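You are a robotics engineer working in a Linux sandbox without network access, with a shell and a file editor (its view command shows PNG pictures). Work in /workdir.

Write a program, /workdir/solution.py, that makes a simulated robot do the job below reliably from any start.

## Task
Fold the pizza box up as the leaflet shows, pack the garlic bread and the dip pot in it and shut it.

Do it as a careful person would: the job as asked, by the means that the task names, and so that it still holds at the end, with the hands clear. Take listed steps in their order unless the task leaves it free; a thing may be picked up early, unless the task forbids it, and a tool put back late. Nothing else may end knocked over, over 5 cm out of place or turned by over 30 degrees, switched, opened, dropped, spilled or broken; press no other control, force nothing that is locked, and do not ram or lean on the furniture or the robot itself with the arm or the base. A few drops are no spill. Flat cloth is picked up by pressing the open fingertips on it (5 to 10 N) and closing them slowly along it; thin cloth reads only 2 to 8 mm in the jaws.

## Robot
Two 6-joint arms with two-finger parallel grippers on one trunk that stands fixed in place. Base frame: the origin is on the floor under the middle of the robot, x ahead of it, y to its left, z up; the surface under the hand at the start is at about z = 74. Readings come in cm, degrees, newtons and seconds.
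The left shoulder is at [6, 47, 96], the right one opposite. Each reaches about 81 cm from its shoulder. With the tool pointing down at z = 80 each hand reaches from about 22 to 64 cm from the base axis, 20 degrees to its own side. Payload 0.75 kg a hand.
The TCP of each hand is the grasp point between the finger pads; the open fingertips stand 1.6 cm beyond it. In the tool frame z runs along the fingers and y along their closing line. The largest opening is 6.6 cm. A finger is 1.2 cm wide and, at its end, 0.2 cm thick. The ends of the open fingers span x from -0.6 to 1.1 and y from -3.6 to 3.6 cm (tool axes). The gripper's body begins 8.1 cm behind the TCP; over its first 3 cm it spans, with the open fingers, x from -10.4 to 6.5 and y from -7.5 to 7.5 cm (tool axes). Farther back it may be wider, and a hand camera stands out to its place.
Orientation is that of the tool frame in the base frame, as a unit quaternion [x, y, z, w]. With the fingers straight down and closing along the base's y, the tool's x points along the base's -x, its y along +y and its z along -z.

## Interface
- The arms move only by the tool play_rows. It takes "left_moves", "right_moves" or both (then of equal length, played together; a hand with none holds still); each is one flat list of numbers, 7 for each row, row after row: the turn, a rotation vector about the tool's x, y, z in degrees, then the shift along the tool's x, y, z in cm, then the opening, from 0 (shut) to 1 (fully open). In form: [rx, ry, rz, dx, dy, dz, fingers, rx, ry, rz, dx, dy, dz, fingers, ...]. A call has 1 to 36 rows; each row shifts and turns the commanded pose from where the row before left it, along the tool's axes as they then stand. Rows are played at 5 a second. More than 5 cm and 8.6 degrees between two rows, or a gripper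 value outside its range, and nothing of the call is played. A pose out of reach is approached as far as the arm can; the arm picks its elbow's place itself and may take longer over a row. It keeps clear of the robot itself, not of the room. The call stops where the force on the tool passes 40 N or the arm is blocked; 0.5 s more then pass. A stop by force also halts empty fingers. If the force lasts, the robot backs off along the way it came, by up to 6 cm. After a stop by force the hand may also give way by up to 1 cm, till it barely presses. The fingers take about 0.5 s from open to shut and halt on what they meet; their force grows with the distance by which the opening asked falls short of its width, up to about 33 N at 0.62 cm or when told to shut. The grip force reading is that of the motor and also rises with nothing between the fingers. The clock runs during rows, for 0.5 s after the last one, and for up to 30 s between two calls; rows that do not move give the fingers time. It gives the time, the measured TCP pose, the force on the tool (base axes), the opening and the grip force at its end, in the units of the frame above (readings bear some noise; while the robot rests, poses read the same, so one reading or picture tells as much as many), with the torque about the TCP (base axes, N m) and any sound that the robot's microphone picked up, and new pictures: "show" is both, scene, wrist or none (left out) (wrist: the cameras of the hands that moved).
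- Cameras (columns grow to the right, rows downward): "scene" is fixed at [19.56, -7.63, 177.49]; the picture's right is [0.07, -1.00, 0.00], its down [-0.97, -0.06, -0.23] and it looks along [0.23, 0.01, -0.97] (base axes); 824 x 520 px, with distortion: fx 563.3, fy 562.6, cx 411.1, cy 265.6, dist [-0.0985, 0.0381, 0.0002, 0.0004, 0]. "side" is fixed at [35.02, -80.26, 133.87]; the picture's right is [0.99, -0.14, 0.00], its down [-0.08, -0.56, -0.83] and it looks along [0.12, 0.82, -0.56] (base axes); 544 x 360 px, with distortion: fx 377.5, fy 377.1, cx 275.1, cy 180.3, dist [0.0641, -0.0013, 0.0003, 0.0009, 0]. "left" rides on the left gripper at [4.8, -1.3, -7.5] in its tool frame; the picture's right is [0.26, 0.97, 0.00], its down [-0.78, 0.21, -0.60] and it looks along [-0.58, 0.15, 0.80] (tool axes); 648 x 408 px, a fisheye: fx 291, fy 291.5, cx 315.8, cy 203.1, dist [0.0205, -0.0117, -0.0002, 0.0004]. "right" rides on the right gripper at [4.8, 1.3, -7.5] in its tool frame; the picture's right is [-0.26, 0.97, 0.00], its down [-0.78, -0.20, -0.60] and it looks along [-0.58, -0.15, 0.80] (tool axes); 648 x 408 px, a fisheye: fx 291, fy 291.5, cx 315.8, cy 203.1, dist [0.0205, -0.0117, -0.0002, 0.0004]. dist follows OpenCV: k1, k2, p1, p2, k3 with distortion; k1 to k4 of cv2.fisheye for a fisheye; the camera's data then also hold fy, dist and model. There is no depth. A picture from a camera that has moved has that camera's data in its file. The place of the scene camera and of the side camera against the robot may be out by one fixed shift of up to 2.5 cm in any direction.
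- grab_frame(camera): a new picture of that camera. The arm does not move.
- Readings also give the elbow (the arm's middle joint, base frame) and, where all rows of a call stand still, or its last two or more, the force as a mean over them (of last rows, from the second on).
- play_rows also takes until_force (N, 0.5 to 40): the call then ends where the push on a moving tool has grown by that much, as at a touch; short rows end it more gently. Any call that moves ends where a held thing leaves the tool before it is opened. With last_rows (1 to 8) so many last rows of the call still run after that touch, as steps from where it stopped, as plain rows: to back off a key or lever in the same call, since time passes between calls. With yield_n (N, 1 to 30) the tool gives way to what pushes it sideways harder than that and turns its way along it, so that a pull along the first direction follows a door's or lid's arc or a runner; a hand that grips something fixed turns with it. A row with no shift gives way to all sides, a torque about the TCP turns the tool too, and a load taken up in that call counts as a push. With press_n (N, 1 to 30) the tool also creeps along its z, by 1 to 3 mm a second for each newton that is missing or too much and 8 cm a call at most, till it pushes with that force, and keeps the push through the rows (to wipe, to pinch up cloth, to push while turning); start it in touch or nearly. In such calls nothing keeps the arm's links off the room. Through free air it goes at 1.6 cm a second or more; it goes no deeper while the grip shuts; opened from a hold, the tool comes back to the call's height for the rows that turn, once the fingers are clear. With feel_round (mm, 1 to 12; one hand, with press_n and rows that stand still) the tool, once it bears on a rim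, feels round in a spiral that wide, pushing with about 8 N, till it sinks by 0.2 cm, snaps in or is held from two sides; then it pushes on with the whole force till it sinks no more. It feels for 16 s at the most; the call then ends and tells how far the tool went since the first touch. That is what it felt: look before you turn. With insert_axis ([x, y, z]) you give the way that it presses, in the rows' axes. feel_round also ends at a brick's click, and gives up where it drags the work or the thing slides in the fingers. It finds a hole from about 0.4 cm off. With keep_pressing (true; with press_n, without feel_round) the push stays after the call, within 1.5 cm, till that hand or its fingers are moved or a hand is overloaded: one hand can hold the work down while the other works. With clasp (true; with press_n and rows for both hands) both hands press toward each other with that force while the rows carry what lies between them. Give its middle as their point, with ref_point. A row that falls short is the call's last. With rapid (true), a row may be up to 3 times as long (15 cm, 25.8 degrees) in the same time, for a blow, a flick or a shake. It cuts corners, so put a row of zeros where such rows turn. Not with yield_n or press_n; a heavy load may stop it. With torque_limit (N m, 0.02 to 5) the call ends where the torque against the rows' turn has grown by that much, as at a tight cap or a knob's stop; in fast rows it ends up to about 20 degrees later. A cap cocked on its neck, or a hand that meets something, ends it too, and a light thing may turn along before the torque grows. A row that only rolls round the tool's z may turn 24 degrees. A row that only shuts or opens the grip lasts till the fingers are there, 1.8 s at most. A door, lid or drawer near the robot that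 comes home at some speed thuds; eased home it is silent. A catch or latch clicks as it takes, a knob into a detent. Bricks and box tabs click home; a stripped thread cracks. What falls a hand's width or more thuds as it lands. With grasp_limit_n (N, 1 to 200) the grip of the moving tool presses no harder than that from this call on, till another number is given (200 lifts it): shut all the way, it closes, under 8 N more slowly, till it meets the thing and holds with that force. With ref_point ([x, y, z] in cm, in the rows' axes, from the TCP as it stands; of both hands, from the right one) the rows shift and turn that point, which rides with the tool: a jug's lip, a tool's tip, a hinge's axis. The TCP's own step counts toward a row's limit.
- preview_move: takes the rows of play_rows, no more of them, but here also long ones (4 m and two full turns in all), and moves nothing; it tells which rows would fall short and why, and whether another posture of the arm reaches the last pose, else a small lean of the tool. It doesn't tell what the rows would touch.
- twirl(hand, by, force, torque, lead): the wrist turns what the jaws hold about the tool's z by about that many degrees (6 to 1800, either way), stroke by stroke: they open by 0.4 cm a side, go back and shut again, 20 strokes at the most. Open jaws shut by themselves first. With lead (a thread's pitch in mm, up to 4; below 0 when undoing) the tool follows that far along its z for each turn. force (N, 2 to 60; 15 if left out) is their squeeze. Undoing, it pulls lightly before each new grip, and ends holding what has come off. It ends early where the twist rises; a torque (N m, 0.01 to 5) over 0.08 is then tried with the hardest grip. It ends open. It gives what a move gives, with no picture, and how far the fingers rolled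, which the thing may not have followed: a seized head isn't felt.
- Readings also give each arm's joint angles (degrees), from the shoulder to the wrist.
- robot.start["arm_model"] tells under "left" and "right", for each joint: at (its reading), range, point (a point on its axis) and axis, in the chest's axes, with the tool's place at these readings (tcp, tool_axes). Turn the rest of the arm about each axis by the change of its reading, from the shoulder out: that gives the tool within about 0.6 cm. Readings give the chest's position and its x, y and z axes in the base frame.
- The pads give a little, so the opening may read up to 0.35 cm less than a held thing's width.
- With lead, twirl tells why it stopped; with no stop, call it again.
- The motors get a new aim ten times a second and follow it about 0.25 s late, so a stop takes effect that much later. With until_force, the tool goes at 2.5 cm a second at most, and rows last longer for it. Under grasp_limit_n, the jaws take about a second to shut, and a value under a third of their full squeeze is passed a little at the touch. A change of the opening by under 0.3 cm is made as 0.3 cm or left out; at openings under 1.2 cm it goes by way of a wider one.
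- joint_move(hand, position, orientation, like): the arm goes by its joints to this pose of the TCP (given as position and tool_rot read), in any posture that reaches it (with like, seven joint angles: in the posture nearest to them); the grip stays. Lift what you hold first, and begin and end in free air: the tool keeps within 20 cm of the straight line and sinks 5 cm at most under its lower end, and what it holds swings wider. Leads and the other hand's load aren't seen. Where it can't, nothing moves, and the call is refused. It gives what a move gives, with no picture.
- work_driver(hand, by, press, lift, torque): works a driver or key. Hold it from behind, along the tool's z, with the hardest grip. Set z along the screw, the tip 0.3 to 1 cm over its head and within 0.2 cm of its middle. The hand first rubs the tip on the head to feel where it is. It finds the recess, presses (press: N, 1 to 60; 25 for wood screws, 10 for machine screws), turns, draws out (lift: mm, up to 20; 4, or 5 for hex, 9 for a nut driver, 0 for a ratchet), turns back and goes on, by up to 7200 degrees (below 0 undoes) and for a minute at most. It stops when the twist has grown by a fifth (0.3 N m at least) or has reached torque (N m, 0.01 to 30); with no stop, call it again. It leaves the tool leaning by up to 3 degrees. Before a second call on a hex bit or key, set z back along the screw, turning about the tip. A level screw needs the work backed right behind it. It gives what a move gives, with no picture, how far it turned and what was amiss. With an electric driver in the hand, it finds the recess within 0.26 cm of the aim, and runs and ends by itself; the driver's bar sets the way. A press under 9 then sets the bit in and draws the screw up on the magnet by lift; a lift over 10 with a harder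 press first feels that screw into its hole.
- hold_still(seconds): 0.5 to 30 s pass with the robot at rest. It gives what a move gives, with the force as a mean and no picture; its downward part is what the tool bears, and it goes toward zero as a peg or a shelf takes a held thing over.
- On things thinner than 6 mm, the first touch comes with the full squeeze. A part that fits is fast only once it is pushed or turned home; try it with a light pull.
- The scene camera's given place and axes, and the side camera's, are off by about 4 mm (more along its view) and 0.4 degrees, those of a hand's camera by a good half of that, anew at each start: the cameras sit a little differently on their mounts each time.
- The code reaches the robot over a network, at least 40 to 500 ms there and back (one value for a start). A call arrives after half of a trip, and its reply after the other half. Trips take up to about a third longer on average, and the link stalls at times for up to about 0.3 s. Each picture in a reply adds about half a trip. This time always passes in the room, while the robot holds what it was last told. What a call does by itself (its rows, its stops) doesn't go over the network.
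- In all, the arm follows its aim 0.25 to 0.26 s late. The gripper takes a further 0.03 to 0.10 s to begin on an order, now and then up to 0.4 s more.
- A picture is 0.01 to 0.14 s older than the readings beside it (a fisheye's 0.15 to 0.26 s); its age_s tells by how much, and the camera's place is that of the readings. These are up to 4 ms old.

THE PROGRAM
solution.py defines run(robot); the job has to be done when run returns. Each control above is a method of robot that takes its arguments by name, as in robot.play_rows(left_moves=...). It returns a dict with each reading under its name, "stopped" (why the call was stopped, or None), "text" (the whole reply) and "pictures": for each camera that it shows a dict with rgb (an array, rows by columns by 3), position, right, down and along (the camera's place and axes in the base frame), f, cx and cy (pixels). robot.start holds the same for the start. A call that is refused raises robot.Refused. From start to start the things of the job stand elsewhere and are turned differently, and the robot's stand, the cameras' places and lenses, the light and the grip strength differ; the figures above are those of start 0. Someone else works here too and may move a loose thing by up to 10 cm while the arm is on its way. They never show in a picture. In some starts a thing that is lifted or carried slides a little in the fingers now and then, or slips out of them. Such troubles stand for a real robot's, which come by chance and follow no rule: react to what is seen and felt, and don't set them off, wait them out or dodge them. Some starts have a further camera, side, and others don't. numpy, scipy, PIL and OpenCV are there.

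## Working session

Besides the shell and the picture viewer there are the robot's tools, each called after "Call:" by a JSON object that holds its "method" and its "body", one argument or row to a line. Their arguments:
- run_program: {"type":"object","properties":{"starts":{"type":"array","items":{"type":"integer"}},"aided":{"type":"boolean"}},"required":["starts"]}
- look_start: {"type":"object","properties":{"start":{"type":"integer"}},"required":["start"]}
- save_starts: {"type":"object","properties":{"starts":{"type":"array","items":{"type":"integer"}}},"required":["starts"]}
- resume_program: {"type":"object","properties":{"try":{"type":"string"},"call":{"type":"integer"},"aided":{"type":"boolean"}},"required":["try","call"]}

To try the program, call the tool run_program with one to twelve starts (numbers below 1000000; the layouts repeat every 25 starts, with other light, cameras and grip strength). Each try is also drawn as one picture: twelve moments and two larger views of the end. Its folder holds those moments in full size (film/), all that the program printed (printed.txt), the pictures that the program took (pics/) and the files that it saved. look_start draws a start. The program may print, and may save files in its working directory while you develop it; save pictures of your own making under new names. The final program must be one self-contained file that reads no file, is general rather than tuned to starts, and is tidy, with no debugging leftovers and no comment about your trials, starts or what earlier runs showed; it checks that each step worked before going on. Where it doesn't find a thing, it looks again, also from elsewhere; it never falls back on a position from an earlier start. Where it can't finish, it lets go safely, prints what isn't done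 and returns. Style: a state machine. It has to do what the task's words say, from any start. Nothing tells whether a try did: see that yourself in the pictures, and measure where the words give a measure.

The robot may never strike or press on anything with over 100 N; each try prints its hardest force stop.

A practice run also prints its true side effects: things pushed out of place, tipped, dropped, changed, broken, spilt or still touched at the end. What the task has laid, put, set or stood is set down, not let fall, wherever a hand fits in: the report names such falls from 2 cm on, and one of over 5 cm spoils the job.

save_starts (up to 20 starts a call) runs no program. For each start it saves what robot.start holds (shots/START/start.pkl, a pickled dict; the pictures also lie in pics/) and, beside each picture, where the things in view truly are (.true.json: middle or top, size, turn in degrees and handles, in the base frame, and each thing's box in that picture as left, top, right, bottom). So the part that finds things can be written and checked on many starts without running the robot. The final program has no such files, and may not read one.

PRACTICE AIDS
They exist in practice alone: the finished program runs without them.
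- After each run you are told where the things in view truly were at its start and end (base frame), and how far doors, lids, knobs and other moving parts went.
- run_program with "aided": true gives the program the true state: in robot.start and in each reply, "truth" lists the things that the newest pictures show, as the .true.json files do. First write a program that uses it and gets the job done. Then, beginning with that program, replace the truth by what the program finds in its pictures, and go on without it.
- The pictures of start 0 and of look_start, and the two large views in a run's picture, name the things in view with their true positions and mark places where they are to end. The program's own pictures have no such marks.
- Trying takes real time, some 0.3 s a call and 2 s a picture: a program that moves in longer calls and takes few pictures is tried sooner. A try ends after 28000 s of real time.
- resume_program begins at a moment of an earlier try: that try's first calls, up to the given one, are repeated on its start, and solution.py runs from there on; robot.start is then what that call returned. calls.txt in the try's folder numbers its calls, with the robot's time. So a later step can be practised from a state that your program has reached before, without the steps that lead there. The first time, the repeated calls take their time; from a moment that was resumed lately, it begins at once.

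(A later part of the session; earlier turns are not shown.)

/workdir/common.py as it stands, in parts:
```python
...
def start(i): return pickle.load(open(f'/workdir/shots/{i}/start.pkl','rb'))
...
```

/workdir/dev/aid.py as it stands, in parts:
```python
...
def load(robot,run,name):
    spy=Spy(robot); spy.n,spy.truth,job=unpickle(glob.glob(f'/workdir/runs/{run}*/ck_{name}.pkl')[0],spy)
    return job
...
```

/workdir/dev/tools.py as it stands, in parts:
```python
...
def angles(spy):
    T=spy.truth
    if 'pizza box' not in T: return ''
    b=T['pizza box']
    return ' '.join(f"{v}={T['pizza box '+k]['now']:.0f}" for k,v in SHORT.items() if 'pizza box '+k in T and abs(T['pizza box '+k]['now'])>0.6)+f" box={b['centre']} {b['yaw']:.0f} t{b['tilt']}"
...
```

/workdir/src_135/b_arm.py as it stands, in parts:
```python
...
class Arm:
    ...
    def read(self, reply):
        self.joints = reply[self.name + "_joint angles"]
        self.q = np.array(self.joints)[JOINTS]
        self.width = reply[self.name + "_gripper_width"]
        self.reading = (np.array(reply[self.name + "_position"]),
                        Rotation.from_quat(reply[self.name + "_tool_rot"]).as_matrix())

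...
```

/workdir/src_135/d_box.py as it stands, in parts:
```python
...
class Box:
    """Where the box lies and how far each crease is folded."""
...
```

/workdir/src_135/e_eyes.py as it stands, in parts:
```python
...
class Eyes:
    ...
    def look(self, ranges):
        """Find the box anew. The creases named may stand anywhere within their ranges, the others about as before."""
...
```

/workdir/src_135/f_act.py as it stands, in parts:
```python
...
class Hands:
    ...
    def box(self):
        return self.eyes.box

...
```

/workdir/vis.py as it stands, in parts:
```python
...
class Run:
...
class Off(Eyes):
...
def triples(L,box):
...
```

```bash
cd /workdir && sed -n 352,425p src/e_eyes.py; cat ef.py | head -60
```

```text
        thing = Thing(thing.name, thing.centre + [*x[:2], 0], thing.angle + x[2])
        share = np.count_nonzero(np.abs(J @ x - offset[good]) < 0.25) / max(20, seen.sum())
    return thing, share


class Eyes:
    """Keeps track of the box, the bread and the pot."""

    def __init__(self, rig):
        self.rig, self.box, self.errors, self.greys, self.doubt = rig, None, {}, {}, np.zeros(3)
        self.fixed = sorted(name for name in rig.cameras if name not in HANDS)

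    def view(self, name, place=(42, 0)):
        """A picture whose colours are balanced on the table round a place."""
        view = self.rig.picture(name)
        view.balance(view.table_colour(view.given, place))
        return view

    def survey(self):
        """Find the flat blank, and calibrate the cameras and the arms on it."""
        views = [self.view(name) for name in self.fixed]
        place, fit = match_blank(views[0], views[0].given, np.r_[-60:61:3, 120:241:3])
        if fit < 0.4:
            raise Failed("the blank is not to be seen")
        middle = on_table(place, 8 * Y)[1]
        for tip, z, x in LOOKOUTS:
            paths = {}
            for arm in self.rig.arms.values():
                mirror = np.array([1, arm.side, 1])
                paths[arm] = [Pose(mirror * tip + [0, middle, TABLE], tool_axes(mirror * z, mirror * x), OPENING)]
            self.rig.move(paths, free=True)
            views += [self.view(name, place) for name in HANDS]
        place, self.errors, share = calibrate(views, place)
        self.greys = {name: np.median([view.grey for view in views if view.name == name], 0) for name in self.errors}
        for name, arm in self.rig.arms.items():
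            arm.offset = self.errors[name][6:]
            arm.goal = arm.now()
        self.box = Box(place)
        return share

    def expect(self, place, doubt=0.0):
        """The hands have moved the box to about this place."""
        self.box, self.doubt = Box(place, self.box.angles), self.doubt + doubt

    def sights(self, names):
        return [Sight(self.rig.picture(name), self.errors[name], self.greys[name]) for name in names]

    def look(self, ranges):
        """Find the box anew. The creases named may stand anywhere within their ranges, the others about as before."""
        sights = self.sights(self.fixed + list(HANDS))
        expected = self.box.but(**{name: likely for name, (_, likely, _) in ranges.items()})
        box = Search(sights, expected, ranges, self.doubt).best()
        self.box = refine(sights, box, {name: 6 if name in ranges else 1.5 for name in CREASES})
        self.doubt = np.zeros(3)
        return self.box

    def find(self, name, arm=None):
        """The bread or the pot as a fixed camera sees it, or that of an arm; or None."""
        for camera in [arm.name] if arm else self.fixed:
            sight, = self.sights([camera])
            thing, fit = spot_thing(sight, name)
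            if fit > (0.6 if name == "garlic bread" and camera == "side" else 0.48):
                fitted, share = fit_thing(sight, thing)
                if share > 0.75 or not arm:
                    return fitted if share > 0.75 else thing
        return None

    def close_up(self, thing, arm):
        """The thing as the hand above it sees it, or None if it is no longer about there."""
        sight, = self.sights([arm.name])
        fitted, share = fit_thing(sight, thing)
        return fitted if share > 0.75 else None
exec(open('vis.py').read())
# fit values of spot_thing on all logged finds, per camera, with error from truth
for name in sys.argv[1:]:
    r=Run(name); e=Off(r); out=[]
    for L in r.looks:
        if L['kind']!='find' or L['n']>575 and '129_start8' in name: continue
        e.L=L; t=L['truth'][L['name']]; c=np.array(t['centre'][:2])+L['shift']
        for s in e.sights():
            g,fit=spot_thing(s,L['name']); h,share=fit_thing(s,g); d=np.linalg.norm(g.centre[:2]-c)
            out.append(f"{L['name'][0]}{s.view.name[:2]}{fit:.2f}/{share:.1f}"+('' if d<1 else f'X{d:.0f}'))
    print(name,*out)
```

```bash
cd /workdir && cat vis.py | head -60; for r in runs/113_start1[1346] runs/120_start[012] runs/122_start[345679] runs/129_start{8,10,12,17} runs/137_start134; do grep -E "LOOK" $r/detail.txt | grep -E "fold_ear|front_wall|back_wall|hook|loosen" | grep -o -E "(fold_ear|front_wall|back_wall|hook|loosen).*" | grep -E "[nf]be=[789]|back=" | sed -e 's/\[[^]]*\]//' | awk '{s=$1; for(i=2;i<=NF;i++) if($i~/^([nf]be=[789]|back=)/) s=s" "$i; printf "%s | ", s}'; echo; done
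```

```text
"""exec me: sources + loaders for logged looks"""
import pickle,glob,sys,time
for f in sorted(glob.glob('/workdir/src/[a-e]_*.py')): exec(compile(open(f).read(),f,'exec'))
import common
from common import sheet,label,gam
np.set_printoptions(precision=1,suppress=True,linewidth=200)
class Run:
    def __init__(s,name):
        s.dir=glob.glob(f'/workdir/runs/{name}*')[0]; s.looks=[]
        with open(s.dir+'/looks.pkl','rb') as f:
            while True:
                try: s.looks.append(pickle.load(f))
                except EOFError: break
        files=sorted((f for f in glob.glob(s.dir+'/pics/*.png') if '/000_' not in f),key=lambda f:int(f.split('/')[-1].split('_')[0])); ns=[x[0] for L in s.looks for x in L['shots']]; s.file=dict(zip(ns,files))
        S=common.start(0); s.arms={n:Arm(n,S) for n in HANDS}
        ck=glob.glob(s.dir+'/ck_*.pkl')
        class U(pickle.Unpickler):
            def persistent_load(u,i): return (lambda n:object.__new__(globals().get(n) or type(n,(),{}))) if i=='make' else None
        job=U(open(ck[0],'rb')).load()[2]
        for n in HANDS: s.arms[n].kin=job.rig.arms[n].kin
    def view(s,shot):
        n,cam,p,arms=shot; p=dict(p,rgb=cv2.imread(s.file[n])[...,::-1].copy())
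        assert cam in s.file[n].split('/')[-1]
        for k,(q,w) in arms.items(): s.arms[k].q,s.arms[k].width=q,w
        return View(cam,p,s.arms.get(cam))
    def views(s,L):
        for k in HANDS: s.arms[k].offset=L['errors'][k][6:]
        return [s.view(x) for x in L['shots']]
    def at(s,n): return min(s.looks,key=lambda L:abs(L['n']-n))
def draw(view,cam,box,scale=1,colour=(0,255,255)):
    im=cv2.resize(gam(view.rgb,.8),None,fx=scale,fy=scale,interpolation=cv2.INTER_CUBIC)
    for n in PANELS:
        c=box.corners(n)
        for a,b in zip(c,np.roll(c,-1,0)):
            for p in cam.project(a+np.linspace(0,1,max(2,int(np.linalg.norm(b-a)*1.5)))[:,None]*(b-a)):
                if abs(p).max()<2000: cv2.circle(im,tuple(np.round((p+.5)*scale-.5).astype(int)),1,colour,-1)
    return im
class Off(Eyes):
    def __init__(s,run):
        s.fixed=['scene','side']; s.run=run; L=run.looks[0]; g={}
        for v in run.views(L): g.setdefault(v.name,[]).append((lambda c:c/c.mean())(v.table_colour(v.given,L['place'] if v.arm else (42,0))))
        s.greys={k:np.median(x,0) for k,x in g.items()}; s.errors=L['errors']; s.skip=()
    def sights(s,names=None): return [Sight(v,s.errors[v.name],s.greys[v.name]) for v in sorted(s.run.views(s.L),key=lambda v:v.name!='scene') if v.name not in s.skip and (not names or v.name in names)]
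    def do(s,L,prior=None):
        s.L=L; s.box=prior or Box(*L['prior']); s.doubt=L['doubt']; return s.look(triples(L,s.box))
def short(k): return ''.join(w[0] for w in k.split()) if ' ' in k else k

LIKELY={('side',0,30):8,('side',0,110):88,('ear',-60,5):-33,('ear',-50,110):86,('front',0,20):6,('top',0,60):35,('top',0,100):72,('front',0,25):8,('front',0,22):8,('front',0,70):50,
 ('front',35,95):90,('top',60,105):85,('inner',0,105):95,('back',0,22):2,('lid',0,22):2,('back',0,70):30,('lid',0,35):8,('wing',0,90):45,('back',0,25):3,('wing',20,125):93,
 ('back',80,95):89,('lid',55,85):64,('back',78,95):88,('lid',70,97):88,('flap',20,105):88,('back',20,95):88,('lid',20,100):94,('flap',20,100):85}
def triples(L,box):
    R={}
    for k,v in L['ranges'].items():
        if len(v)==3: R[k]=v; continue
        m=LIKELY.get((k.split()[-1],*v),np.clip(box.angles[k],*v))
        if k=='flap' and v==(-10,85) and L['true'][1][k]>20: m=57
        R[k]=(v[0],m,v[1])
    return R
back_wall back=35+4 | back_wall back=19-5 | 
fold_ear nbe=87+3 | back_wall back=35-3 | 
fold_ear nbe=89-3 | 



back_wall back=33-3 | 



back_wall back=19-4 | 
back_wall back=36-4 | 

back_wall back=35-6 | 
```

```bash
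cd /workdir && cat > ee.py <<'EOF'
exec(open('vis.py').read())
# back-ear estimates: after the ears state, after the front wall (with and without a range)
for name in sys.argv[1:]:
    r=Run(name); e=Off(r); out=[]
    Ls=[L for L in r.looks if L['kind']=='look']
    last_ear=max(i for i,L in enumerate(Ls) if L['where']=='fold_ear')
    last_front=max(i for i,L in enumerate(Ls) if L['where']=='front_wall')
    for i,wide in ((last_ear,0),(last_front,0),(last_front,1)):
        L=Ls[i]; e.L=L; e.box=Box(*L['prior']); e.doubt=L['doubt']; R=triples(L,e.box)
        if wide: R=R|{n:e.box.angles[n]+np.array([-40,0,15]) for n in('near back ear','far back ear')}
        b=e.look(R); t=L['true'][1]
        out.append(' '.join(f"{t[n]:.0f}{b.angles[n]-t[n]:+.1f}" for n in('near back ear','far back ear')))
    print(name,' | '.join(out),flush=True)
EOF
ls -d runs/1[123]*_start* | tr '\n' ' '; python3 ee.py 113_start16 120_start2 122_start4 122_start6 129_start8 137_start134 122_start5 113_start13 113_start11 120_start0 120_start1 122_start9 129_start10 129_start12 129_start17 122_start3 122_start7 2>&1 | tail -30
```

```text
runs/110_start10 runs/111_start10 runs/111_start11 runs/111_start12 runs/112_start11 runs/112_start13 runs/112_start14 runs/112_start15 runs/113_start11 runs/113_start13 runs/113_start14 runs/113_start16 runs/114_start13 runs/115_start13 runs/116_start13 runs/117_start13 runs/118_start13 runs/119_start13 runs/120_start0 runs/120_start1 runs/120_start2 runs/121_start2 runs/122_start3 runs/122_start4 runs/122_start5 runs/122_start6 runs/122_start7 runs/122_start9 runs/123_start5 runs/124_start7 runs/125_start3 runs/126_start7 runs/127_start7 runs/128_start7 runs/129_start10 runs/129_start12 runs/129_start17 runs/129_start8 runs/130_start10 runs/131_start10 runs/132_start10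 runs/133_start8 runs/134_start118 runs/134_start119 runs/134_start120 runs/135_start121 runs/135_start122 runs/135_start123 runs/135_start124 runs/135_start133 runs/135_start137 runs/136_start126 runs/136_start127 runs/136_start128 runs/136_start130 runs/136_start131 runs/136_start132 runs/136_start134 runs/136_start138 runs/137_start134 runs/138_start134 113_start16 89-0.4 83-0.5 | 89-0.6 83-0.3 | 89-0.4 83+0.1
120_start2 90+0.1 84+0.4 | 90-0.4 84-0.0 | 90-0.2 84+0.7
122_start4 89+0.9 83-0.3 | 88+0.5 83-0.0 | 88+0.2 83+0.6
122_start6 88+0.4 84-0.7 | 88-0.4 84-0.6 | 88-1.2 84-0.6
129_start8 87-1.7 84-1.6 | 87-0.5 84-1.8 | 87-2.1 84-1.7
137_start134 88-1.5 90-1.3 | 88+0.0 90-0.9 | 88-1.0 90-0.5
122_start5 89+0.3 88-0.8 | 89-1.1 88-0.7 | 89-1.6 88-0.8
113_start13 87+2.8 85+0.5 | 87+0.6 85+1.1 | 87+2.2 85+1.0
113_start11 88-1.0 86-0.7 | 88-0.6 86-0.6 | 88-1.2 86+0.2
120_start0 89-0.3 90-0.9 | 89-0.4 89-0.5 | 89+0.0 89-0.0
120_start1 89-1.0 90-0.4 | 89-1.4 90-0.6 | 89-1.9 90-0.7
122_start9 87+0.3 89-0.7 | 87+0.5 89-0.3 | 87-1.5 89-0.0
129_start10 87-0.0 88-0.2 | 87-0.2 88+0.2 | 87+0.3 88+0.7
129_start12 89-0.5 88-0.1 | 89-0.3 88-0.2 | 89+0.9 88+0.4
129_start17 89-0.6 88-1.6 | 89-0.5 88-0.8 | 89-1.1 88-0.6
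122_start3 88-0.3 89-1.6 | 88-0.3 89-0.8 | 88-1.3 89-1.7
122_start7 88+0.2 90-1.7 | 87+0.2 90-0.1 | 87-0.4 90-0.3
```

```bash
cd /workdir && for r in 136_start134 135_start133; do echo $r; awk '$2>380 && $2<680' runs/$r/calls.txt | awk '{c=substr($4,1,1); if(c=="g"&&p=="g"){} else if(c!="p") printf "%s:%s:%s ", $1,$2,c; p=c} END{print ""}'; done; ls runs/135_start133/pics | grep scene.png | tr '\n' ' ' | sed 's/_scene.png//g'; ls runs/135_start133/pics | head -12
```

```text
136_start134
225:397.7:h 230:410.1:g 237:423.5:g 244:445.7:h 249:457.4:g 257:472.4:g 264:481.3:g 275:496.5:g 286:509.8:g 298:523.9:g 303:532.8:h 308:541.0:g 314:554.8:h 316:557.4:g 323:564.9:g 330:580.5:h 332:582.7:g 336:585.8:j 337:586.7:j 341:594.5:g 348:603.4:g 355:620.8:h 357:623.1:g 369:641.1:j 370:642.1:j 384:666.5:g 391:676.2:g 
135_start133
256:381.5:g 263:400.6:h 268:411.6:g 276:425.1:g 283:432.5:g 295:446.0:g 306:456.5:g 317:467.6:g 322:475.3:h 327:482.7:g 338:501.2:h 340:503.6:g 347:509.5:g 354:523.5:h 356:525.3:g 360:527.1:j 361:527.9:j 365:534.6:g 372:542.2:g 379:557.9:h 381:559.7:g 390:572.4:j 391:573.1:j 392:573.9:j 393:574.6:j 397:581.6:g 404:589.3:g 426:623.3:g 433:631.4:g 445:646.2:g 456:659.0:g 470:674.5:g 
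000 005 026 030 031 050 051 069 076 083 090 095 103 116 128 140 151 155 162 177 191 208 218 225 239 246 260 267 280 287 300 308 315 327 338 349 359 372 379 388 397 404 413 429 436 459 466 478 489 503 511 519 526 536 540 553 562 573 582 593 602 613 621 630 640 644 648 649 664 666 670 671 687 688 700 711 723 000_left.json
000_left.png
000_right.json
000_right.png
000_scene.json
000_scene.png
000_side.json
000_side.png
005_scene.json
005_scene.png
006_side.json
006_side.png
```

```bash
cd /workdir && python3 - <<'PY'
import cv2,numpy as np,glob
def pic(d,n,k):
    f=sorted(glob.glob(d+'/pics/*_'+k+'.png'),key=lambda f:abs(int(f.split('/')[-1][:3])-n-1.5))[0]
    return cv2.imread(f)
rows=[]
for d,ns,cam in (('runs/136_start134',(348,355,364,380),'right'),('runs/135_start133',(379,388,404,413),'left')):
    a=[];b=[]
    for n in ns:
        s=pic(d,n,'side'); s=cv2.resize(s[60:300,80:480],(400,240)); s=(255*(s/255.)**.7).astype(np.uint8); cv2.putText(s,str(n),(4,16),0,.6,(0,255,255),2); a.append(s)
        s=pic(d,n,cam); s=cv2.resize(s,(400,252)); s=(255*(s/255.)**.7).astype(np.uint8); b.append(s)
    rows+= [np.hstack(a),np.hstack(b)]
cv2.imwrite('/tmp/m.png',np.vstack(rows))
PY
```

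```text
(no output)
```

View /tmp/m.png

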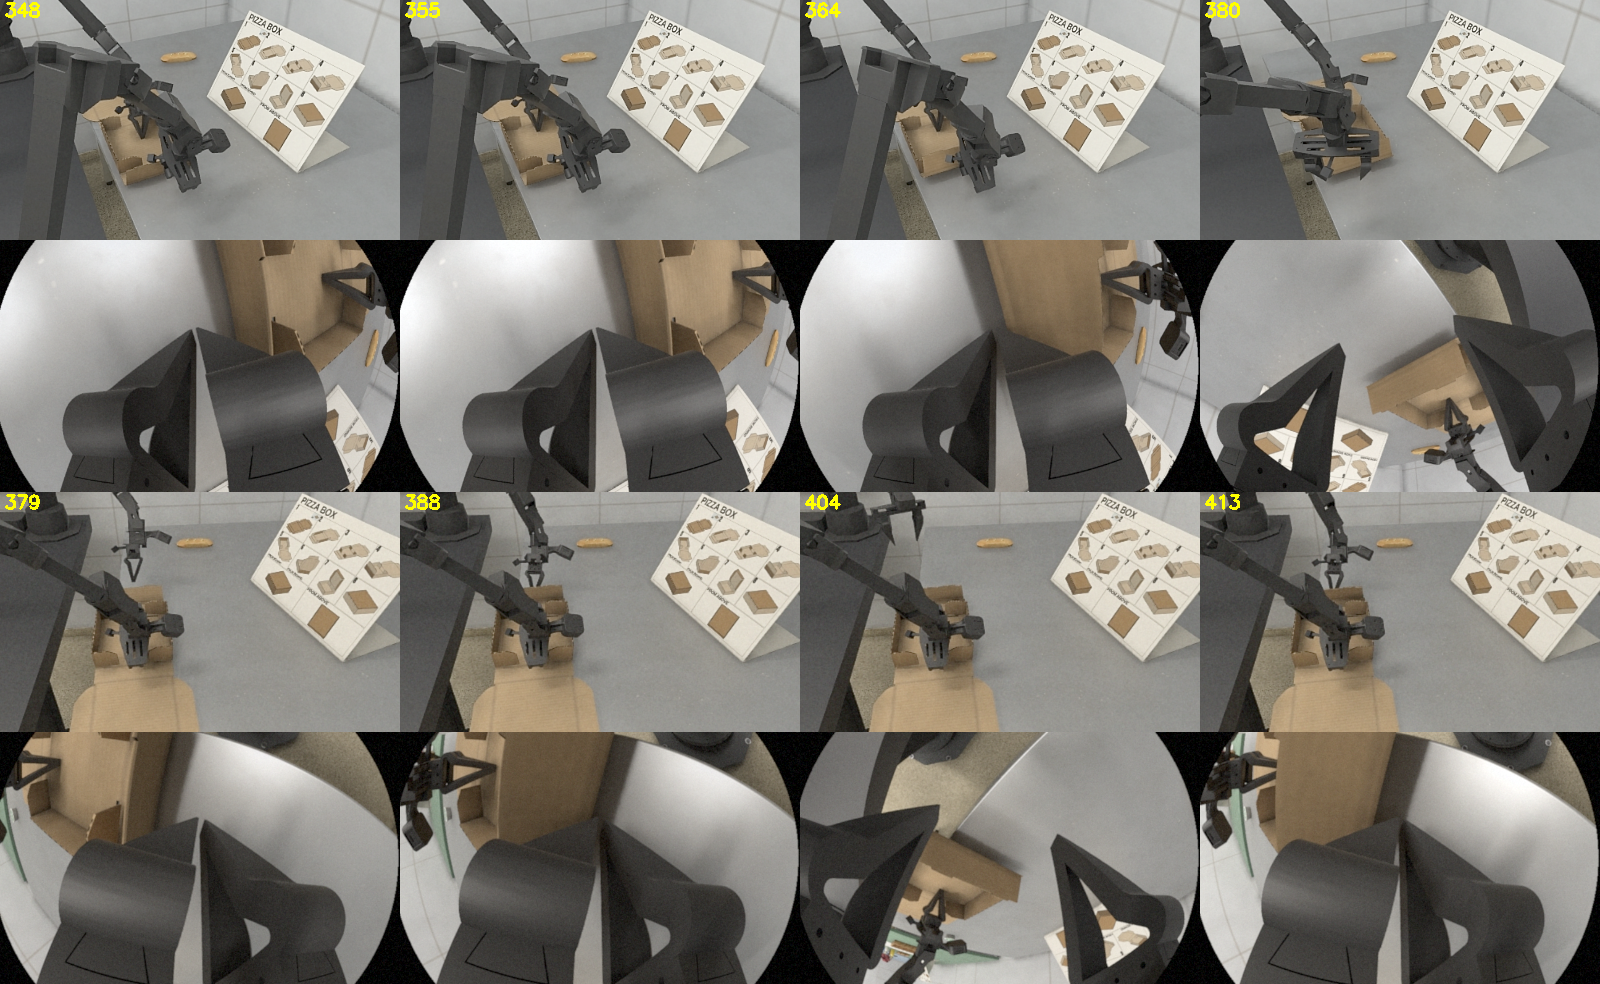

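```bash
cd /workdir && cat > probe.py <<'EOF'
import numpy as np, cv2
def run(robot):
    T={}
    for cam in ('scene','side','left','right'):
        try: r=robot.grab_frame(camera=cam)
        except robot.Refused: continue
        T.update({t['name']:t for t in r.get('truth') or []})
    print({k.replace('pizza box ',''):t.get('now',t.get('centre')) for k,t in T.items()})
    for k in ('stopped','left_position','left_contact_force','left_gripper_width','right_position','right_contact_force'): print(k,robot.start.get(k))
EOF
cp probe.py solution.py; sed -n 346,398p runs/135_start133/calls.txt | awk '{printf "%s:%s:%s ", $1,$2,substr($4,1,1)} END{print ""}'
```

```text
346:509.5:p 347:509.5:g 348:509.6:g 349:509.7:g 350:509.8:g 351:512.0:p 352:515.5:p 353:517.9:p 354:523.5:h 355:525.2:p 356:525.3:g 357:525.4:g 358:525.5:g 359:525.6:g 360:527.1:j 361:527.9:j 362:529.4:p 363:531.0:p 364:534.6:p 365:534.6:g 366:534.7:g 367:534.8:g 368:534.9:g 369:540.1:p 370:541.2:p 371:542.2:p 372:542.2:g 373:542.4:g 374:542.5:g 375:542.5:g 376:546.4:p 377:550.0:p 378:552.4:p 379:557.9:h 380:559.7:p 381:559.7:g 382:559.8:g 383:559.9:g 384:560.0:g 385:562.4:p 386:564.5:p 387:568.7:p 388:569.9:p 389:571.6:p 390:572.4:j 391:573.1:j 392:573.9:j 393:574.6:j 394:576.4:p 395:578.0:p 396:581.5:p 397:581.6:g 398:581.7:g 
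```

Call:
{"method": "resume_program", "body": {
  "try": "135_start133",
  "call": 355,
  "aided": true
}}

```text
start 133: the program ran to its end; ended at 526 s after 4 calls; force stops 0; side effects: pizza box is still touched; picture: runs/139_start133/film.png
truly, at the start (base frame, cm): pizza box middle [43.6, 6.7, 74.1], turned 178.0 degrees; garlic bread middle [45.6, 40.9, 75.2], turned -121.0 degrees; pizza box inside top [43.6, 6.5, 74.3], turned 178.0 degrees; dip pot middle [56.0, -35.7, 75.1], turned 123.0 degrees; pizza box lid middle [42.8, -17.0, 74.1], turned to 0.0 degrees (shut 90.0, open 0.0); pizza box right lid wing middle [32.2, -17.0, 74.1], turned to 0.0 degrees (shut 90.0, open 0.0); pizza box back wall middle [43.2, -5.4, 74.1], turned to -0.0 degrees (shut 90.0, open 0.0); pizza box right back ear middle [31.6, -5.0, 74.1], turned to 0.0 degrees (shut 90.0, open 0.0); pizza box lid flap middle [42.4, -28.2, 74.1], turned to 0.0 degrees (shut 90.0, open 0.0); pizza box left lid wing middle [53.4, -17.7, 74.1], turned to 0.0 degrees (shut 90.0, open 0.0); pizza box left back ear middle [54.8, -5.8, 74.1], turned to 0.0 degrees (shut 90.0, open 0.0); pizza box right front ear middle [32.4, 19.3, 74.1], turned to -0.0 degrees (shut 90.0, open 0.0); pizza box right side middle [32.0, 7.1, 74.1], turned to 0.0 degrees (shut 90.0, open 0.0); pizza box front wall middle [44.0, 18.8, 74.1], turned to -0.0 degrees (shut 90.0, open 0.0); pizza box wall top middle [44.1, 21.6, 74.1], turned to -0.0 degrees (shut 90.0, open 0.0); pizza box inner wall middle [44.2, 24.3, 74.1], turned to 0.0 degrees (shut 90.0, open 0.0)
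truly, at the end (base frame, cm): pizza box middle [35.2, -4.1, 74.1], turned -178.0 degrees; garlic bread middle [57.0, 49.3, 75.2], turned 179.0 degrees; pizza box inside top [35.2, -4.3, 74.3], turned -178.0 degrees; dip pot middle [57.1, -49.2, 75.1], turned 123.0 degrees; pizza box wall top middle [34.7, 9.6, 77.2], turned to 61.3 degrees (shut 90.0, open 0.0); pizza box inner wall middle [34.7, 9.2, 79.9], turned to 6.2 degrees (shut 90.0, open 0.0); pizza box front wall middle [34.8, 7.6, 75.5], turned to 32.9 degrees (shut 90.0, open 0.0); pizza box back wall middle [35.6, -16.2, 74.1], turned to 0.0 degrees (shut 90.0, open 0.0); pizza box left back ear middle [42.1, -13.4, 76.8], turned to 86.7 degrees (shut 90.0, open 0.0); pizza box right back ear middle [28.9, -13.8, 76.8], turned to 87.8 degrees (shut 90.0, open 0.0); pizza box left front ear middle [41.3, 5.7, 76.9], turned to 83.4 degrees (shut 90.0, open 0.0); pizza box right front ear middle [28.4, 5.2, 76.8], turned to 85.1 degrees (shut 90.0, open 0.0); pizza box left side middle [44.5, -3.8, 76.6], turned to 84.7 degrees (shut 90.0, open 0.0); pizza box right side middle [25.8, -4.4, 76.6], turned to 86.3 degrees (shut 90.0, open 0.0); pizza box lid middle [36.0, -27.8, 74.1], turned to -0.0 degrees (shut 90.0, open 0.0); pizza box left lid wing middle [46.6, -27.8, 74.2], turned to 0.1 degrees (shut 90.0, open 0.0)
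truly, parts that move: pizza box lid turns from 90 (shut) to 0 (open) degrees: 0 at the start, -0.3 to 0.7 on the way, -0 at the end; pizza box right lid wing turns from 90 (shut) to 0 (open) degrees: 0 at the start, 0 to 0.1 on the way, 0.1 at the end; pizza box back wall turns from 90 (shut) to 0 (open) degrees: -0 at the start, -1.2 to 1.3 on the way, 0 at the end; pizza box right back ear turns from 90 (shut) to 0 (open) degrees: 0 at the start, -35.3 to 149.3 on the way, 87.8 at the end; pizza box lid flap turns from 90 (shut) to 0 (open) degrees: 0 at the start, 0 to 0.1 on the way, 0.1 at the end; pizza box left lid wing turns from 90 (shut) to 0 (open) degrees: 0 at the start, 0 to 0.1 on the way, 0.1 at the end; pizza box left back ear turns from 90 (shut) to 0 (open) degrees: 0 at the start, -33.9 to 147.7 on the way, 86.7 at the end; pizza box right front ear turns from 90 (shut) to 0 (open) degrees: -0 at the start, -37.9 to 145 on the way, 85.1 at the end
{'pizza box': [35.2, -4.1, 74.1], 'garlic bread': [57.0, 49.3, 75.2], 'inside': None, 'dip pot': [57.1, -49.2, 75.1], 'wall top': 61.3, 'inner wall': 6.2, 'front wall': 32.9, 'back wall': 0.0, 'left back ear': 86.7, 'right back ear': 87.8, 'left front ear': 83.4, 'right front ear': 85.1, 'left side': 84.7, 'right side': 86.3, 'lid': -0.0, 'left lid wing': 0.1}
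stopped None
left_position [35.2, 11.65, 78.63]
left_contact_force [10.5, -9.9, -9.7]
left_gripper_width 0.32
right_position [35.83, -9.55, 75.81]
right_contact_force [0.5, -1.6, 21.1]
```

```bash
cd /workdir && python3 - <<'PY'
import glob,pickle
for f in sorted(glob.glob('runs/1[123]*_start*/looks.pkl')):
    L=[]
    with open(f,'rb') as h:
        while True:
            try: L.append(pickle.load(h))
            except EOFError: break
    out=['(%.0f %.0f %.0f)'%tuple(k['true'][1][n] for n in('front','top','inner')) for k in L if k.get('where')=='front_wall']
    if out: print(f.split('/')[1],*out, 'ears',*['%.0f'%k['true'][1][n] for k in [k for k in L if k.get('where')=='front_wall'][:1] for n in('near front ear','far front ear')])
PY
grep -E "roll_over|raise_front" runs/137_start134/detail.txt runs/129_start8/detail.txt | cut -c1-170
```

```text
111_start10 (9 69 1) (51 67 1) (90 82 97) ears 86 81
111_start11 (9 72 1) (51 69 1) (89 84 95) ears 87 84
111_start12 (10 70 2) (51 69 1) (90 83 96) ears 85 85
112_start11 (9 71 2) (51 72 2) (89 85 94) ears 86 84
112_start14 (9 66 5) (47 67 5) (90 82 97) ears 86 82
112_start15 (10 71 2) (51 68 1) (90 83 96) ears 87 84
113_start11 (9 67 1) (51 68 1) (89 85 94) ears 86 84
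113_start13 (9 69 1) (50 69 1) (90 82 98) ears 86 82
113_start14 (10 70 2) (51 69 2) (90 82 97) ears 86 82
113_start16 (10 68 1) (50 68 1) (90 83 96) ears 85 85
120_start0 (9 72 2) (51 72 1) (90 83 96) ears 86 83
120_start1 (9 69 2) (51 68 2) (90 82 97) ears 86 85
120_start2 (9 67 5) (51 65 5) (90 83 96) ears 83 84
122_start3 (9 64 7) (51 60 7) (90 83 96) ears 86 83
122_start4 (9 67 1) (43 68 1) (90 83 96) ears 87 84
122_start5 (8 70 2) (51 68 1) (89 85 94) ears 86 84
122_start6 (9 67 1) (51 65 1) (90 82 97) ears 84 85
122_start7 (9 68 4) (51 66 4) (90 82 97) ears 84 82
122_start9 (10 67 2) (50 66 1) (90 83 96) ears 86 83
129_start10 (10 68 2) (49 66 1) (90 82 97) ears 86 83
129_start12 (9 66 1) (51 66 1) (90 83 96) ears 86 84
129_start17 (9 68 2) (50 69 2) (90 83 96) ears 84 84
129_start8 (9 70 2) (51 68 1) (90 82 97) ears 86 82
137_start134 (9 67 1) (44 68 1) (90 83 96) ears 85 84
runs/137_start134/detail.txt:332 raise_front  @35.9,3.1,-1
runs/137_start134/detail.txt:333 raise_front r[0.2 0.3 0.9] F10 d39p36 front=50 fs=87 @35.9,3.1,-1
runs/137_start134/detail.txt:334 raise_front r[0.2 0.4 0.8] F17 d41p37 front=85 top=71 nfe=89 ffe=89 @35.9,3.2,-1
runs/137_start134/detail.txt:336 raise_front r[0.  0.1 0.2] F17 d39p37 front=44 nfe=86 ffe=84 @35.9,3.2,-1
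runs/137_start134/detail.txt:341 roll_over  @35.9,3.2,-1
runs/137_start134/detail.txt:343 roll_over r[-0.  -0.   0.1] F18 d41p36 w4.2 front=89 top=67 ns=86 nfe=94 fs=86 ffe=94 @35.9,3.2,-1
runs/137_start134/detail.txt:344 roll_over r[-0.1  0.  -0.3] F17 d46p38 w4.8 top=90 inner=5 ns=90 nfe=96 fs=90 ffe=96 @35.9,3.2,-1
runs/137_start134/detail.txt:345 roll_over r[-0.2  0.1 -0.2] F20 d51p56 w4.2 top=99 inner=21 ns=91 nfe=93 ffe=90 @35.9,3.2,-1
runs/137_start134/detail.txt:349 roll_over r[ 0.1 -0.1  0.1] F12 d50p54 w2.6 inner=53 nfe=90 @35.9,3.1,-1
runs/137_start134/detail.txt:350 roll_over r[0.2 0.1 0.5] F21 d50p53 w3.1  @35.9,3.1,-1
runs/129_start8/detail.txt:321 raise_front  @35.3,-3.9,182
runs/129_start8/detail.txt:322 raise_front l[0.  0.2 0.7] F15 d39p36 front=50 fs=86 @35.4,-3.9,181
runs/129_start8/detail.txt:323 raise_front l[-0.   0.4  0.6] F20 d41p36 front=91 top=68 nfe=100 ffe=100 @35.4,-4.0,181
runs/129_start8/detail.txt:325 raise_front l[0.1 0.4 0.3] F16 d39p36 front=51 nfe=87 ffe=83 @35.4,-4.0,181
runs/129_start8/detail.txt:330 roll_over  @35.4,-4.0,181
runs/129_start8/detail.txt:332 roll_over l[-0.1  0.1  0. ] F28 d42p36 w4.4 front=91 top=70 nfe=104 fs=84 ffe=103 @35.4,-4.0,181
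runs/129_start8/detail.txt:333 roll_over l[-0.2  0.1 -0.4] F20 d46p38 w4.9 top=87 inner=10 ns=90 fs=90 ffe=102 @35.4,-4.0,181
runs/129_start8/detail.txt:334 roll_over l[-0.3 -0.  -0.5] F21 d51p58 w4.1 top=98 inner=30 nfe=93 ffe=93 @35.4,-4.0,181
runs/129_start8/detail.txt:335 roll_over l[-0.1  0.1 -0. ] F13 d51p56 w2.8 inner=52 @35.4,-4.0,181
runs/129_start8/detail.txt:336 roll_over l[ 0.1  0.1 -0.1] F15 d51p54 w3.2 nfe=91 ffe=91 @35.5,-4.0,181
```

Call:
{"method": "resume_program", "body": {
  "try": "135_start133",
  "call": 389,
  "aided": true
}}

```text
start 133: the program ran to its end; ended at 572 s after 4 calls; force stops 1, the hardest at 51 N; side effects: pizza box is still touched; pizza box inner is still touched; picture: runs/140_start133/film.png
truly, at the start (base frame, cm): pizza box middle [43.6, 6.7, 74.1], turned 178.0 degrees; garlic bread middle [45.6, 40.9, 75.2], turned -121.0 degrees; pizza box inside top [43.6, 6.5, 74.3], turned 178.0 degrees; dip pot middle [56.0, -35.7, 75.1], turned 123.0 degrees; pizza box lid middle [42.8, -17.0, 74.1], turned to 0.0 degrees (shut 90.0, open 0.0); pizza box right lid wing middle [32.2, -17.0, 74.1], turned to 0.0 degrees (shut 90.0, open 0.0); pizza box back wall middle [43.2, -5.4, 74.1], turned to -0.0 degrees (shut 90.0, open 0.0); pizza box right back ear middle [31.6, -5.0, 74.1], turned to 0.0 degrees (shut 90.0, open 0.0); pizza box lid flap middle [42.4, -28.2, 74.1], turned to 0.0 degrees (shut 90.0, open 0.0); pizza box left lid wing middle [53.4, -17.7, 74.1], turned to 0.0 degrees (shut 90.0, open 0.0); pizza box left back ear middle [54.8, -5.8, 74.1], turned to 0.0 degrees (shut 90.0, open 0.0); pizza box right front ear middle [32.4, 19.3, 74.1], turned to -0.0 degrees (shut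 90.0, open 0.0); pizza box right side middle [32.0, 7.1, 74.1], turned to 0.0 degrees (shut 90.0, open 0.0); pizza box front wall middle [44.0, 18.8, 74.1], turned to -0.0 degrees (shut 90.0, open 0.0); pizza box wall top middle [44.1, 21.6, 74.1], turned to -0.0 degrees (shut 90.0, open 0.0); pizza box inner wall middle [44.2, 24.3, 74.1], turned to 0.0 degrees (shut 90.0, open 0.0)
truly, at the end (base frame, cm): pizza box middle [35.1, -4.2, 74.1], turned -178.0 degrees; garlic bread middle [57.0, 49.3, 75.2], turned 179.0 degrees; pizza box inside top [35.1, -4.4, 74.3], turned -178.0 degrees; dip pot middle [57.1, -49.2, 75.1], turned 123.0 degrees; pizza box inner wall middle [34.9, 2.3, 79.3], turned to 9.7 degrees (shut 90.0, open 0.0); pizza box wall top middle [34.9, 5.1, 79.1], turned to 78.6 degrees (shut 90.0, open 0.0); pizza box front wall middle [34.8, 5.4, 76.6], turned to 90.1 degrees (shut 90.0, open 0.0); pizza box back wall middle [35.5, -16.3, 74.2], turned to 0.0 degrees (shut 90.0, open 0.0); pizza box left back ear middle [42.0, -13.5, 76.7], turned to 86.7 degrees (shut 90.0, open 0.0); pizza box left front ear middle [41.2, 4.9, 76.7], turned to 96.8 degrees (shut 90.0, open 0.0); pizza box right back ear middle [28.9, -13.9, 76.7], turned to 87.8 degrees (shut 90.0, open 0.0); pizza box right front ear middle [28.5, 4.5, 76.7], turned to 96.7 degrees (shut 90.0, open 0.0); pizza box left side middle [44.4, -3.9, 76.6], turned to 87.3 degrees (shut 90.0, open 0.0); pizza box right side middle [25.9, -4.5, 76.6], turned to 87.3 degrees (shut 90.0, open 0.0); pizza box lid middle [35.9, -27.9, 74.2], turned to -0.0 degrees (shut 90.0, open 0.0); pizza box left lid wing middle [46.5, -27.9, 74.2], turned to 0.1 degrees (shut 90.0, open 0.0)
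truly, parts that move: pizza box lid turns from 90 (shut) to 0 (open) degrees: 0 at the start, 0 to 0 on the way, -0 at the end; pizza box right lid wing turns from 90 (shut) to 0 (open) degrees: 0 at the start, 0 to 0.1 on the way, 0.1 at the end; pizza box back wall turns from 90 (shut) to 0 (open) degrees: -0 at the start, -0 to -0 on the way, 0 at the end; pizza box right back ear turns from 90 (shut) to 0 (open) degrees: 0 at the start, 0 to 87.8 on the way, 87.8 at the end; pizza box lid flap turns from 90 (shut) to 0 (open) degrees: 0 at the start, 0 to 0.1 on the way, 0.1 at the end; pizza box left lid wing turns from 90 (shut) to 0 (open) degrees: 0 at the start, 0 to 0.1 on the way, 0.1 at the end; pizza box left back ear turns from 90 (shut) to 0 (open) degrees: 0 at the start, 0 to 86.7 on the way, 86.7 at the end; pizza box right front ear turns from 90 (shut) to 0 (open) degrees: -0 at the start, -0 to 103.6 on the way, 96.7 at the end
{'pizza box': [35.1, -4.2, 74.1], 'garlic bread': [57.0, 49.3, 75.2], 'inside': None, 'dip pot': [57.1, -49.2, 75.1], 'inner wall': 9.7, 'wall top': 78.6, 'front wall': 90.1, 'back wall': 0.0, 'left back ear': 86.7, 'left front ear': 96.9, 'right back ear': 87.8, 'right front ear': 96.7, 'left side': 87.3, 'right side': 87.3, 'lid': -0.0, 'left lid wing': 0.1}
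stopped stopped in row 6 (left hand): the force on the tool passed its limit at 51 N (the readings are from after the stop); the commanded pose is now the measured one
left_position [35.35, 3.69, 81.14]
left_contact_force [-8.4, 13.4, 0.5]
left_gripper_width 3.25
right_position [35.9, -10.25, 75.87]
right_contact_force [0.6, -0.4, 3.1]
```

```bash
cd /workdir; sed -n 322,358p runs/136_start134/calls.txt | awk '{printf "%s:%s:%s ", $1,$2,substr($4,1,1)} END{print ""}'; for r in runs/135_start121 runs/136_start128 runs/136_start127 runs/135_start137 runs/135_start123; do echo -n "$r: "; awk '$4=="joint_move"{printf "%s:%s ",$1,$2}' $r/calls.txt; echo; done
```

```text
322:564.6:p 323:564.9:g 324:565.4:g 325:565.7:g 326:566.1:g 327:568.4:p 328:572.1:p 329:574.8:p 330:580.5:h 331:582.5:p 332:582.7:g 333:583.1:g 334:583.5:g 335:584.0:g 336:585.8:j 337:586.7:j 338:588.6:p 339:590.4:p 340:594.2:p 341:594.5:g 342:594.9:g 343:595.3:g 344:595.6:g 345:600.4:p 346:601.8:p 347:603.2:p 348:603.4:g 349:603.8:g 350:604.3:g 351:604.7:g 352:608.6:p 353:612.4:p 354:615.0:p 355:620.8:h 356:622.8:p 357:623.1:g 358:623.5:g 
runs/135_start121: 1:0.9 2:1.9 189:275.2 190:276.2 193:279.9 194:281.0 197:284.7 198:285.7 201:289.5 202:290.5 205:294.4 206:295.6 209:299.3 210:300.3 495:857.2 496:858.3 585:1053.5 586:1054.5 
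runs/136_start128: 1:0.8 2:1.6 392:568.2 393:569.0 421:606.2 422:607.1 435:622.7 436:623.5 464:654.7 465:655.5 501:709.1 502:709.9 
runs/136_start127: 1:0.9 2:1.7 279:472.2 280:473.1 345:564.6 346:565.5 407:659.0 408:659.9 410:663.7 411:664.6 413:666.5 414:667.4 430:695.4 431:696.3 433:699.4 434:700.3 436:703.9 437:704.7 489:801.8 490:802.7 549:920.2 550:921.0 
runs/135_start137: 1:0.9 2:1.6 173:216.3 174:217.1 203:260.1 204:260.9 404:613.2 405:614.0 480:728.4 481:729.1 
runs/135_start123: 1:0.8 2:1.7 259:444.7 260:445.6 334:548.7 335:549.6 418:673.7 419:674.5 435:704.9 436:705.8 438:709.5 439:710.4 441:712.3 442:713.1 514:853.3 515:854.2 534:894.0 535:894.9 
```

Call:
{"method": "resume_program", "body": {
  "try": "136_start134",
  "call": 329,
  "aided": true
}}

```text
start 134: the program ran to its end; ended at 576 s after 4 calls; force stops 0; side effects: pizza box is still touched; pizza box roll is still touched; picture: runs/141_start134/film.png
truly, at the start (base frame, cm): pizza box middle [42.1, -0.1, 74.1], turned 7.0 degrees; garlic bread middle [64.8, 45.7, 75.2], turned 167.0 degrees; pizza box inside top [42.1, 0.0, 74.3], turned 7.0 degrees; dip pot middle [50.8, -39.4, 75.1], turned 18.0 degrees; pizza box left back ear middle [29.1, 10.4, 74.1], turned to 0.0 degrees (shut 90.0, open 0.0); pizza box left side middle [30.6, -1.6, 74.1], turned to 0.0 degrees (shut 90.0, open 0.0); pizza box left front ear middle [32.1, -13.7, 74.1], turned to -0.0 degrees (shut 90.0, open 0.0); pizza box left lid wing middle [28.6, 22.4, 74.1], turned to 0.0 degrees (shut 90.0, open 0.0); pizza box back wall middle [40.6, 11.9, 74.1], turned to -0.0 degrees (shut 90.0, open 0.0); pizza box front wall middle [43.6, -12.2, 74.1], turned to -0.0 degrees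 (shut 90.0, open 0.0); pizza box lid middle [39.2, 23.4, 74.1], turned to 0.0 degrees (shut 90.0, open 0.0); pizza box wall top middle [44.0, -14.9, 74.1], turned to -0.0 degrees (shut 90.0, open 0.0); pizza box inner wall middle [44.3, -17.7, 74.1], turned to 0.0 degrees (shut 90.0, open 0.0); pizza box right back ear middle [52.1, 13.3, 74.1], turned to 0.0 degrees (shut 90.0, open 0.0); pizza box lid flap middle [37.8, 34.5, 74.1], turned to 0.0 degrees (shut 90.0, open 0.0); pizza box right lid wing middle [49.7, 25.0, 74.1], turned to 0.0 degrees (shut 90.0, open 0.0)
truly, at the end (base frame, cm): pizza box middle [35.5, 3.3, 74.1], turned -1.0 degrees; garlic bread middle [64.8, 45.7, 75.2], turned 167.0 degrees; pizza box inside top [35.5, 3.5, 74.3], turned -1.0 degrees; dip pot middle [56.9, -48.9, 75.1], turned 18.0 degrees; pizza box wall top middle [35.4, -6.8, 79.1], turned to 74.4 degrees (shut 90.0, open 0.0); pizza box inner wall middle [35.4, -4.3, 80.2], turned to 1.4 degrees (shut 90.0, open 0.0); pizza box front wall middle [35.4, -6.7, 76.6], turned to 81.0 degrees (shut 90.0, open 0.0); pizza box back wall middle [35.7, 15.5, 74.1], turned to 0.0 degrees (shut 90.0, open 0.0); pizza box right front ear middle [41.8, -6.2, 76.8], turned to 88.4 degrees (shut 90.0, open 0.0); pizza box right back ear middle [42.3, 13.0, 76.8], turned to 80.4 degrees (shut 90.0, open 0.0); pizza box left back ear middle [29.1, 12.8, 76.7], turned to 88.6 degrees (shut 90.0, open 0.0); pizza box left front ear middle [29.0, -6.0, 76.7], turned to 88.7 degrees (shut 90.0, open 0.0); pizza box right side middle [44.9, 3.2, 76.6], turned to 85.7 degrees (shut 90.0, open 0.0); pizza box left side middle [26.3, 3.5, 76.6], turned to 87.3 degrees (shut 90.0, open 0.0);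 pizza box lid middle [35.9, 27.1, 74.1], turned to -0.0 degrees (shut 90.0, open 0.0); pizza box right lid wing middle [46.5, 27.2, 74.2], turned to 0.1 degrees (shut 90.0, open 0.0)
truly, parts that move: pizza box left back ear turns from 90 (shut) to 0 (open) degrees: 0 at the start, -34.9 to 150.2 on the way, 88.6 at the end; pizza box left side turns from 90 (shut) to 0 (open) degrees: 0 at the start, 0 to 149.3 on the way, 87.3 at the end; pizza box left front ear turns from 90 (shut) to 0 (open) degrees: -0 at the start, -39.1 to 146.1 on the way, 88.7 at the end; pizza box left lid wing turns from 90 (shut) to 0 (open) degrees: 0 at the start, 0 to 0.1 on the way, 0.1 at the end; pizza box back wall turns from 90 (shut) to 0 (open) degrees: -0 at the start, -0.3 to 2 on the way, 0 at the end; pizza box front wall turns from 90 (shut) to 0 (open) degrees: -0 at the start, -0 to 81 on the way, 81 at the end; pizza box lid turns from 90 (shut) to 0 (open) degrees: 0 at the start, 0 to 0.5 on the way, -0 at the end; pizza box wall top turns from 90 (shut) to 0 (open) degrees: -0 at the start, -0 to 117.5 on the way, 74.4 at the end
{'pizza box': [35.5, 3.3, 74.1], 'garlic bread': [64.8, 45.7, 75.2], 'inside': None, 'dip pot': [56.9, -48.9, 75.1], 'wall top': 74.4, 'inner wall': 1.5, 'front wall': 80.9, 'back wall': 0.0, 'right front ear': 88.4, 'right back ear': 80.4, 'left back ear': 88.6, 'left front ear': 88.7, 'right side': 85.7, 'left side': 87.3, 'lid': -0.0, 'right lid wing': 0.1}
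stopped None
left_position [35.86, 8.82, 75.57]
left_contact_force [-0.7, 1.9, 24.3]
left_gripper_width 0.05
right_position [36.86, -7.57, 81.28]
right_contact_force [-8.1, -12.3, 8.6]
```

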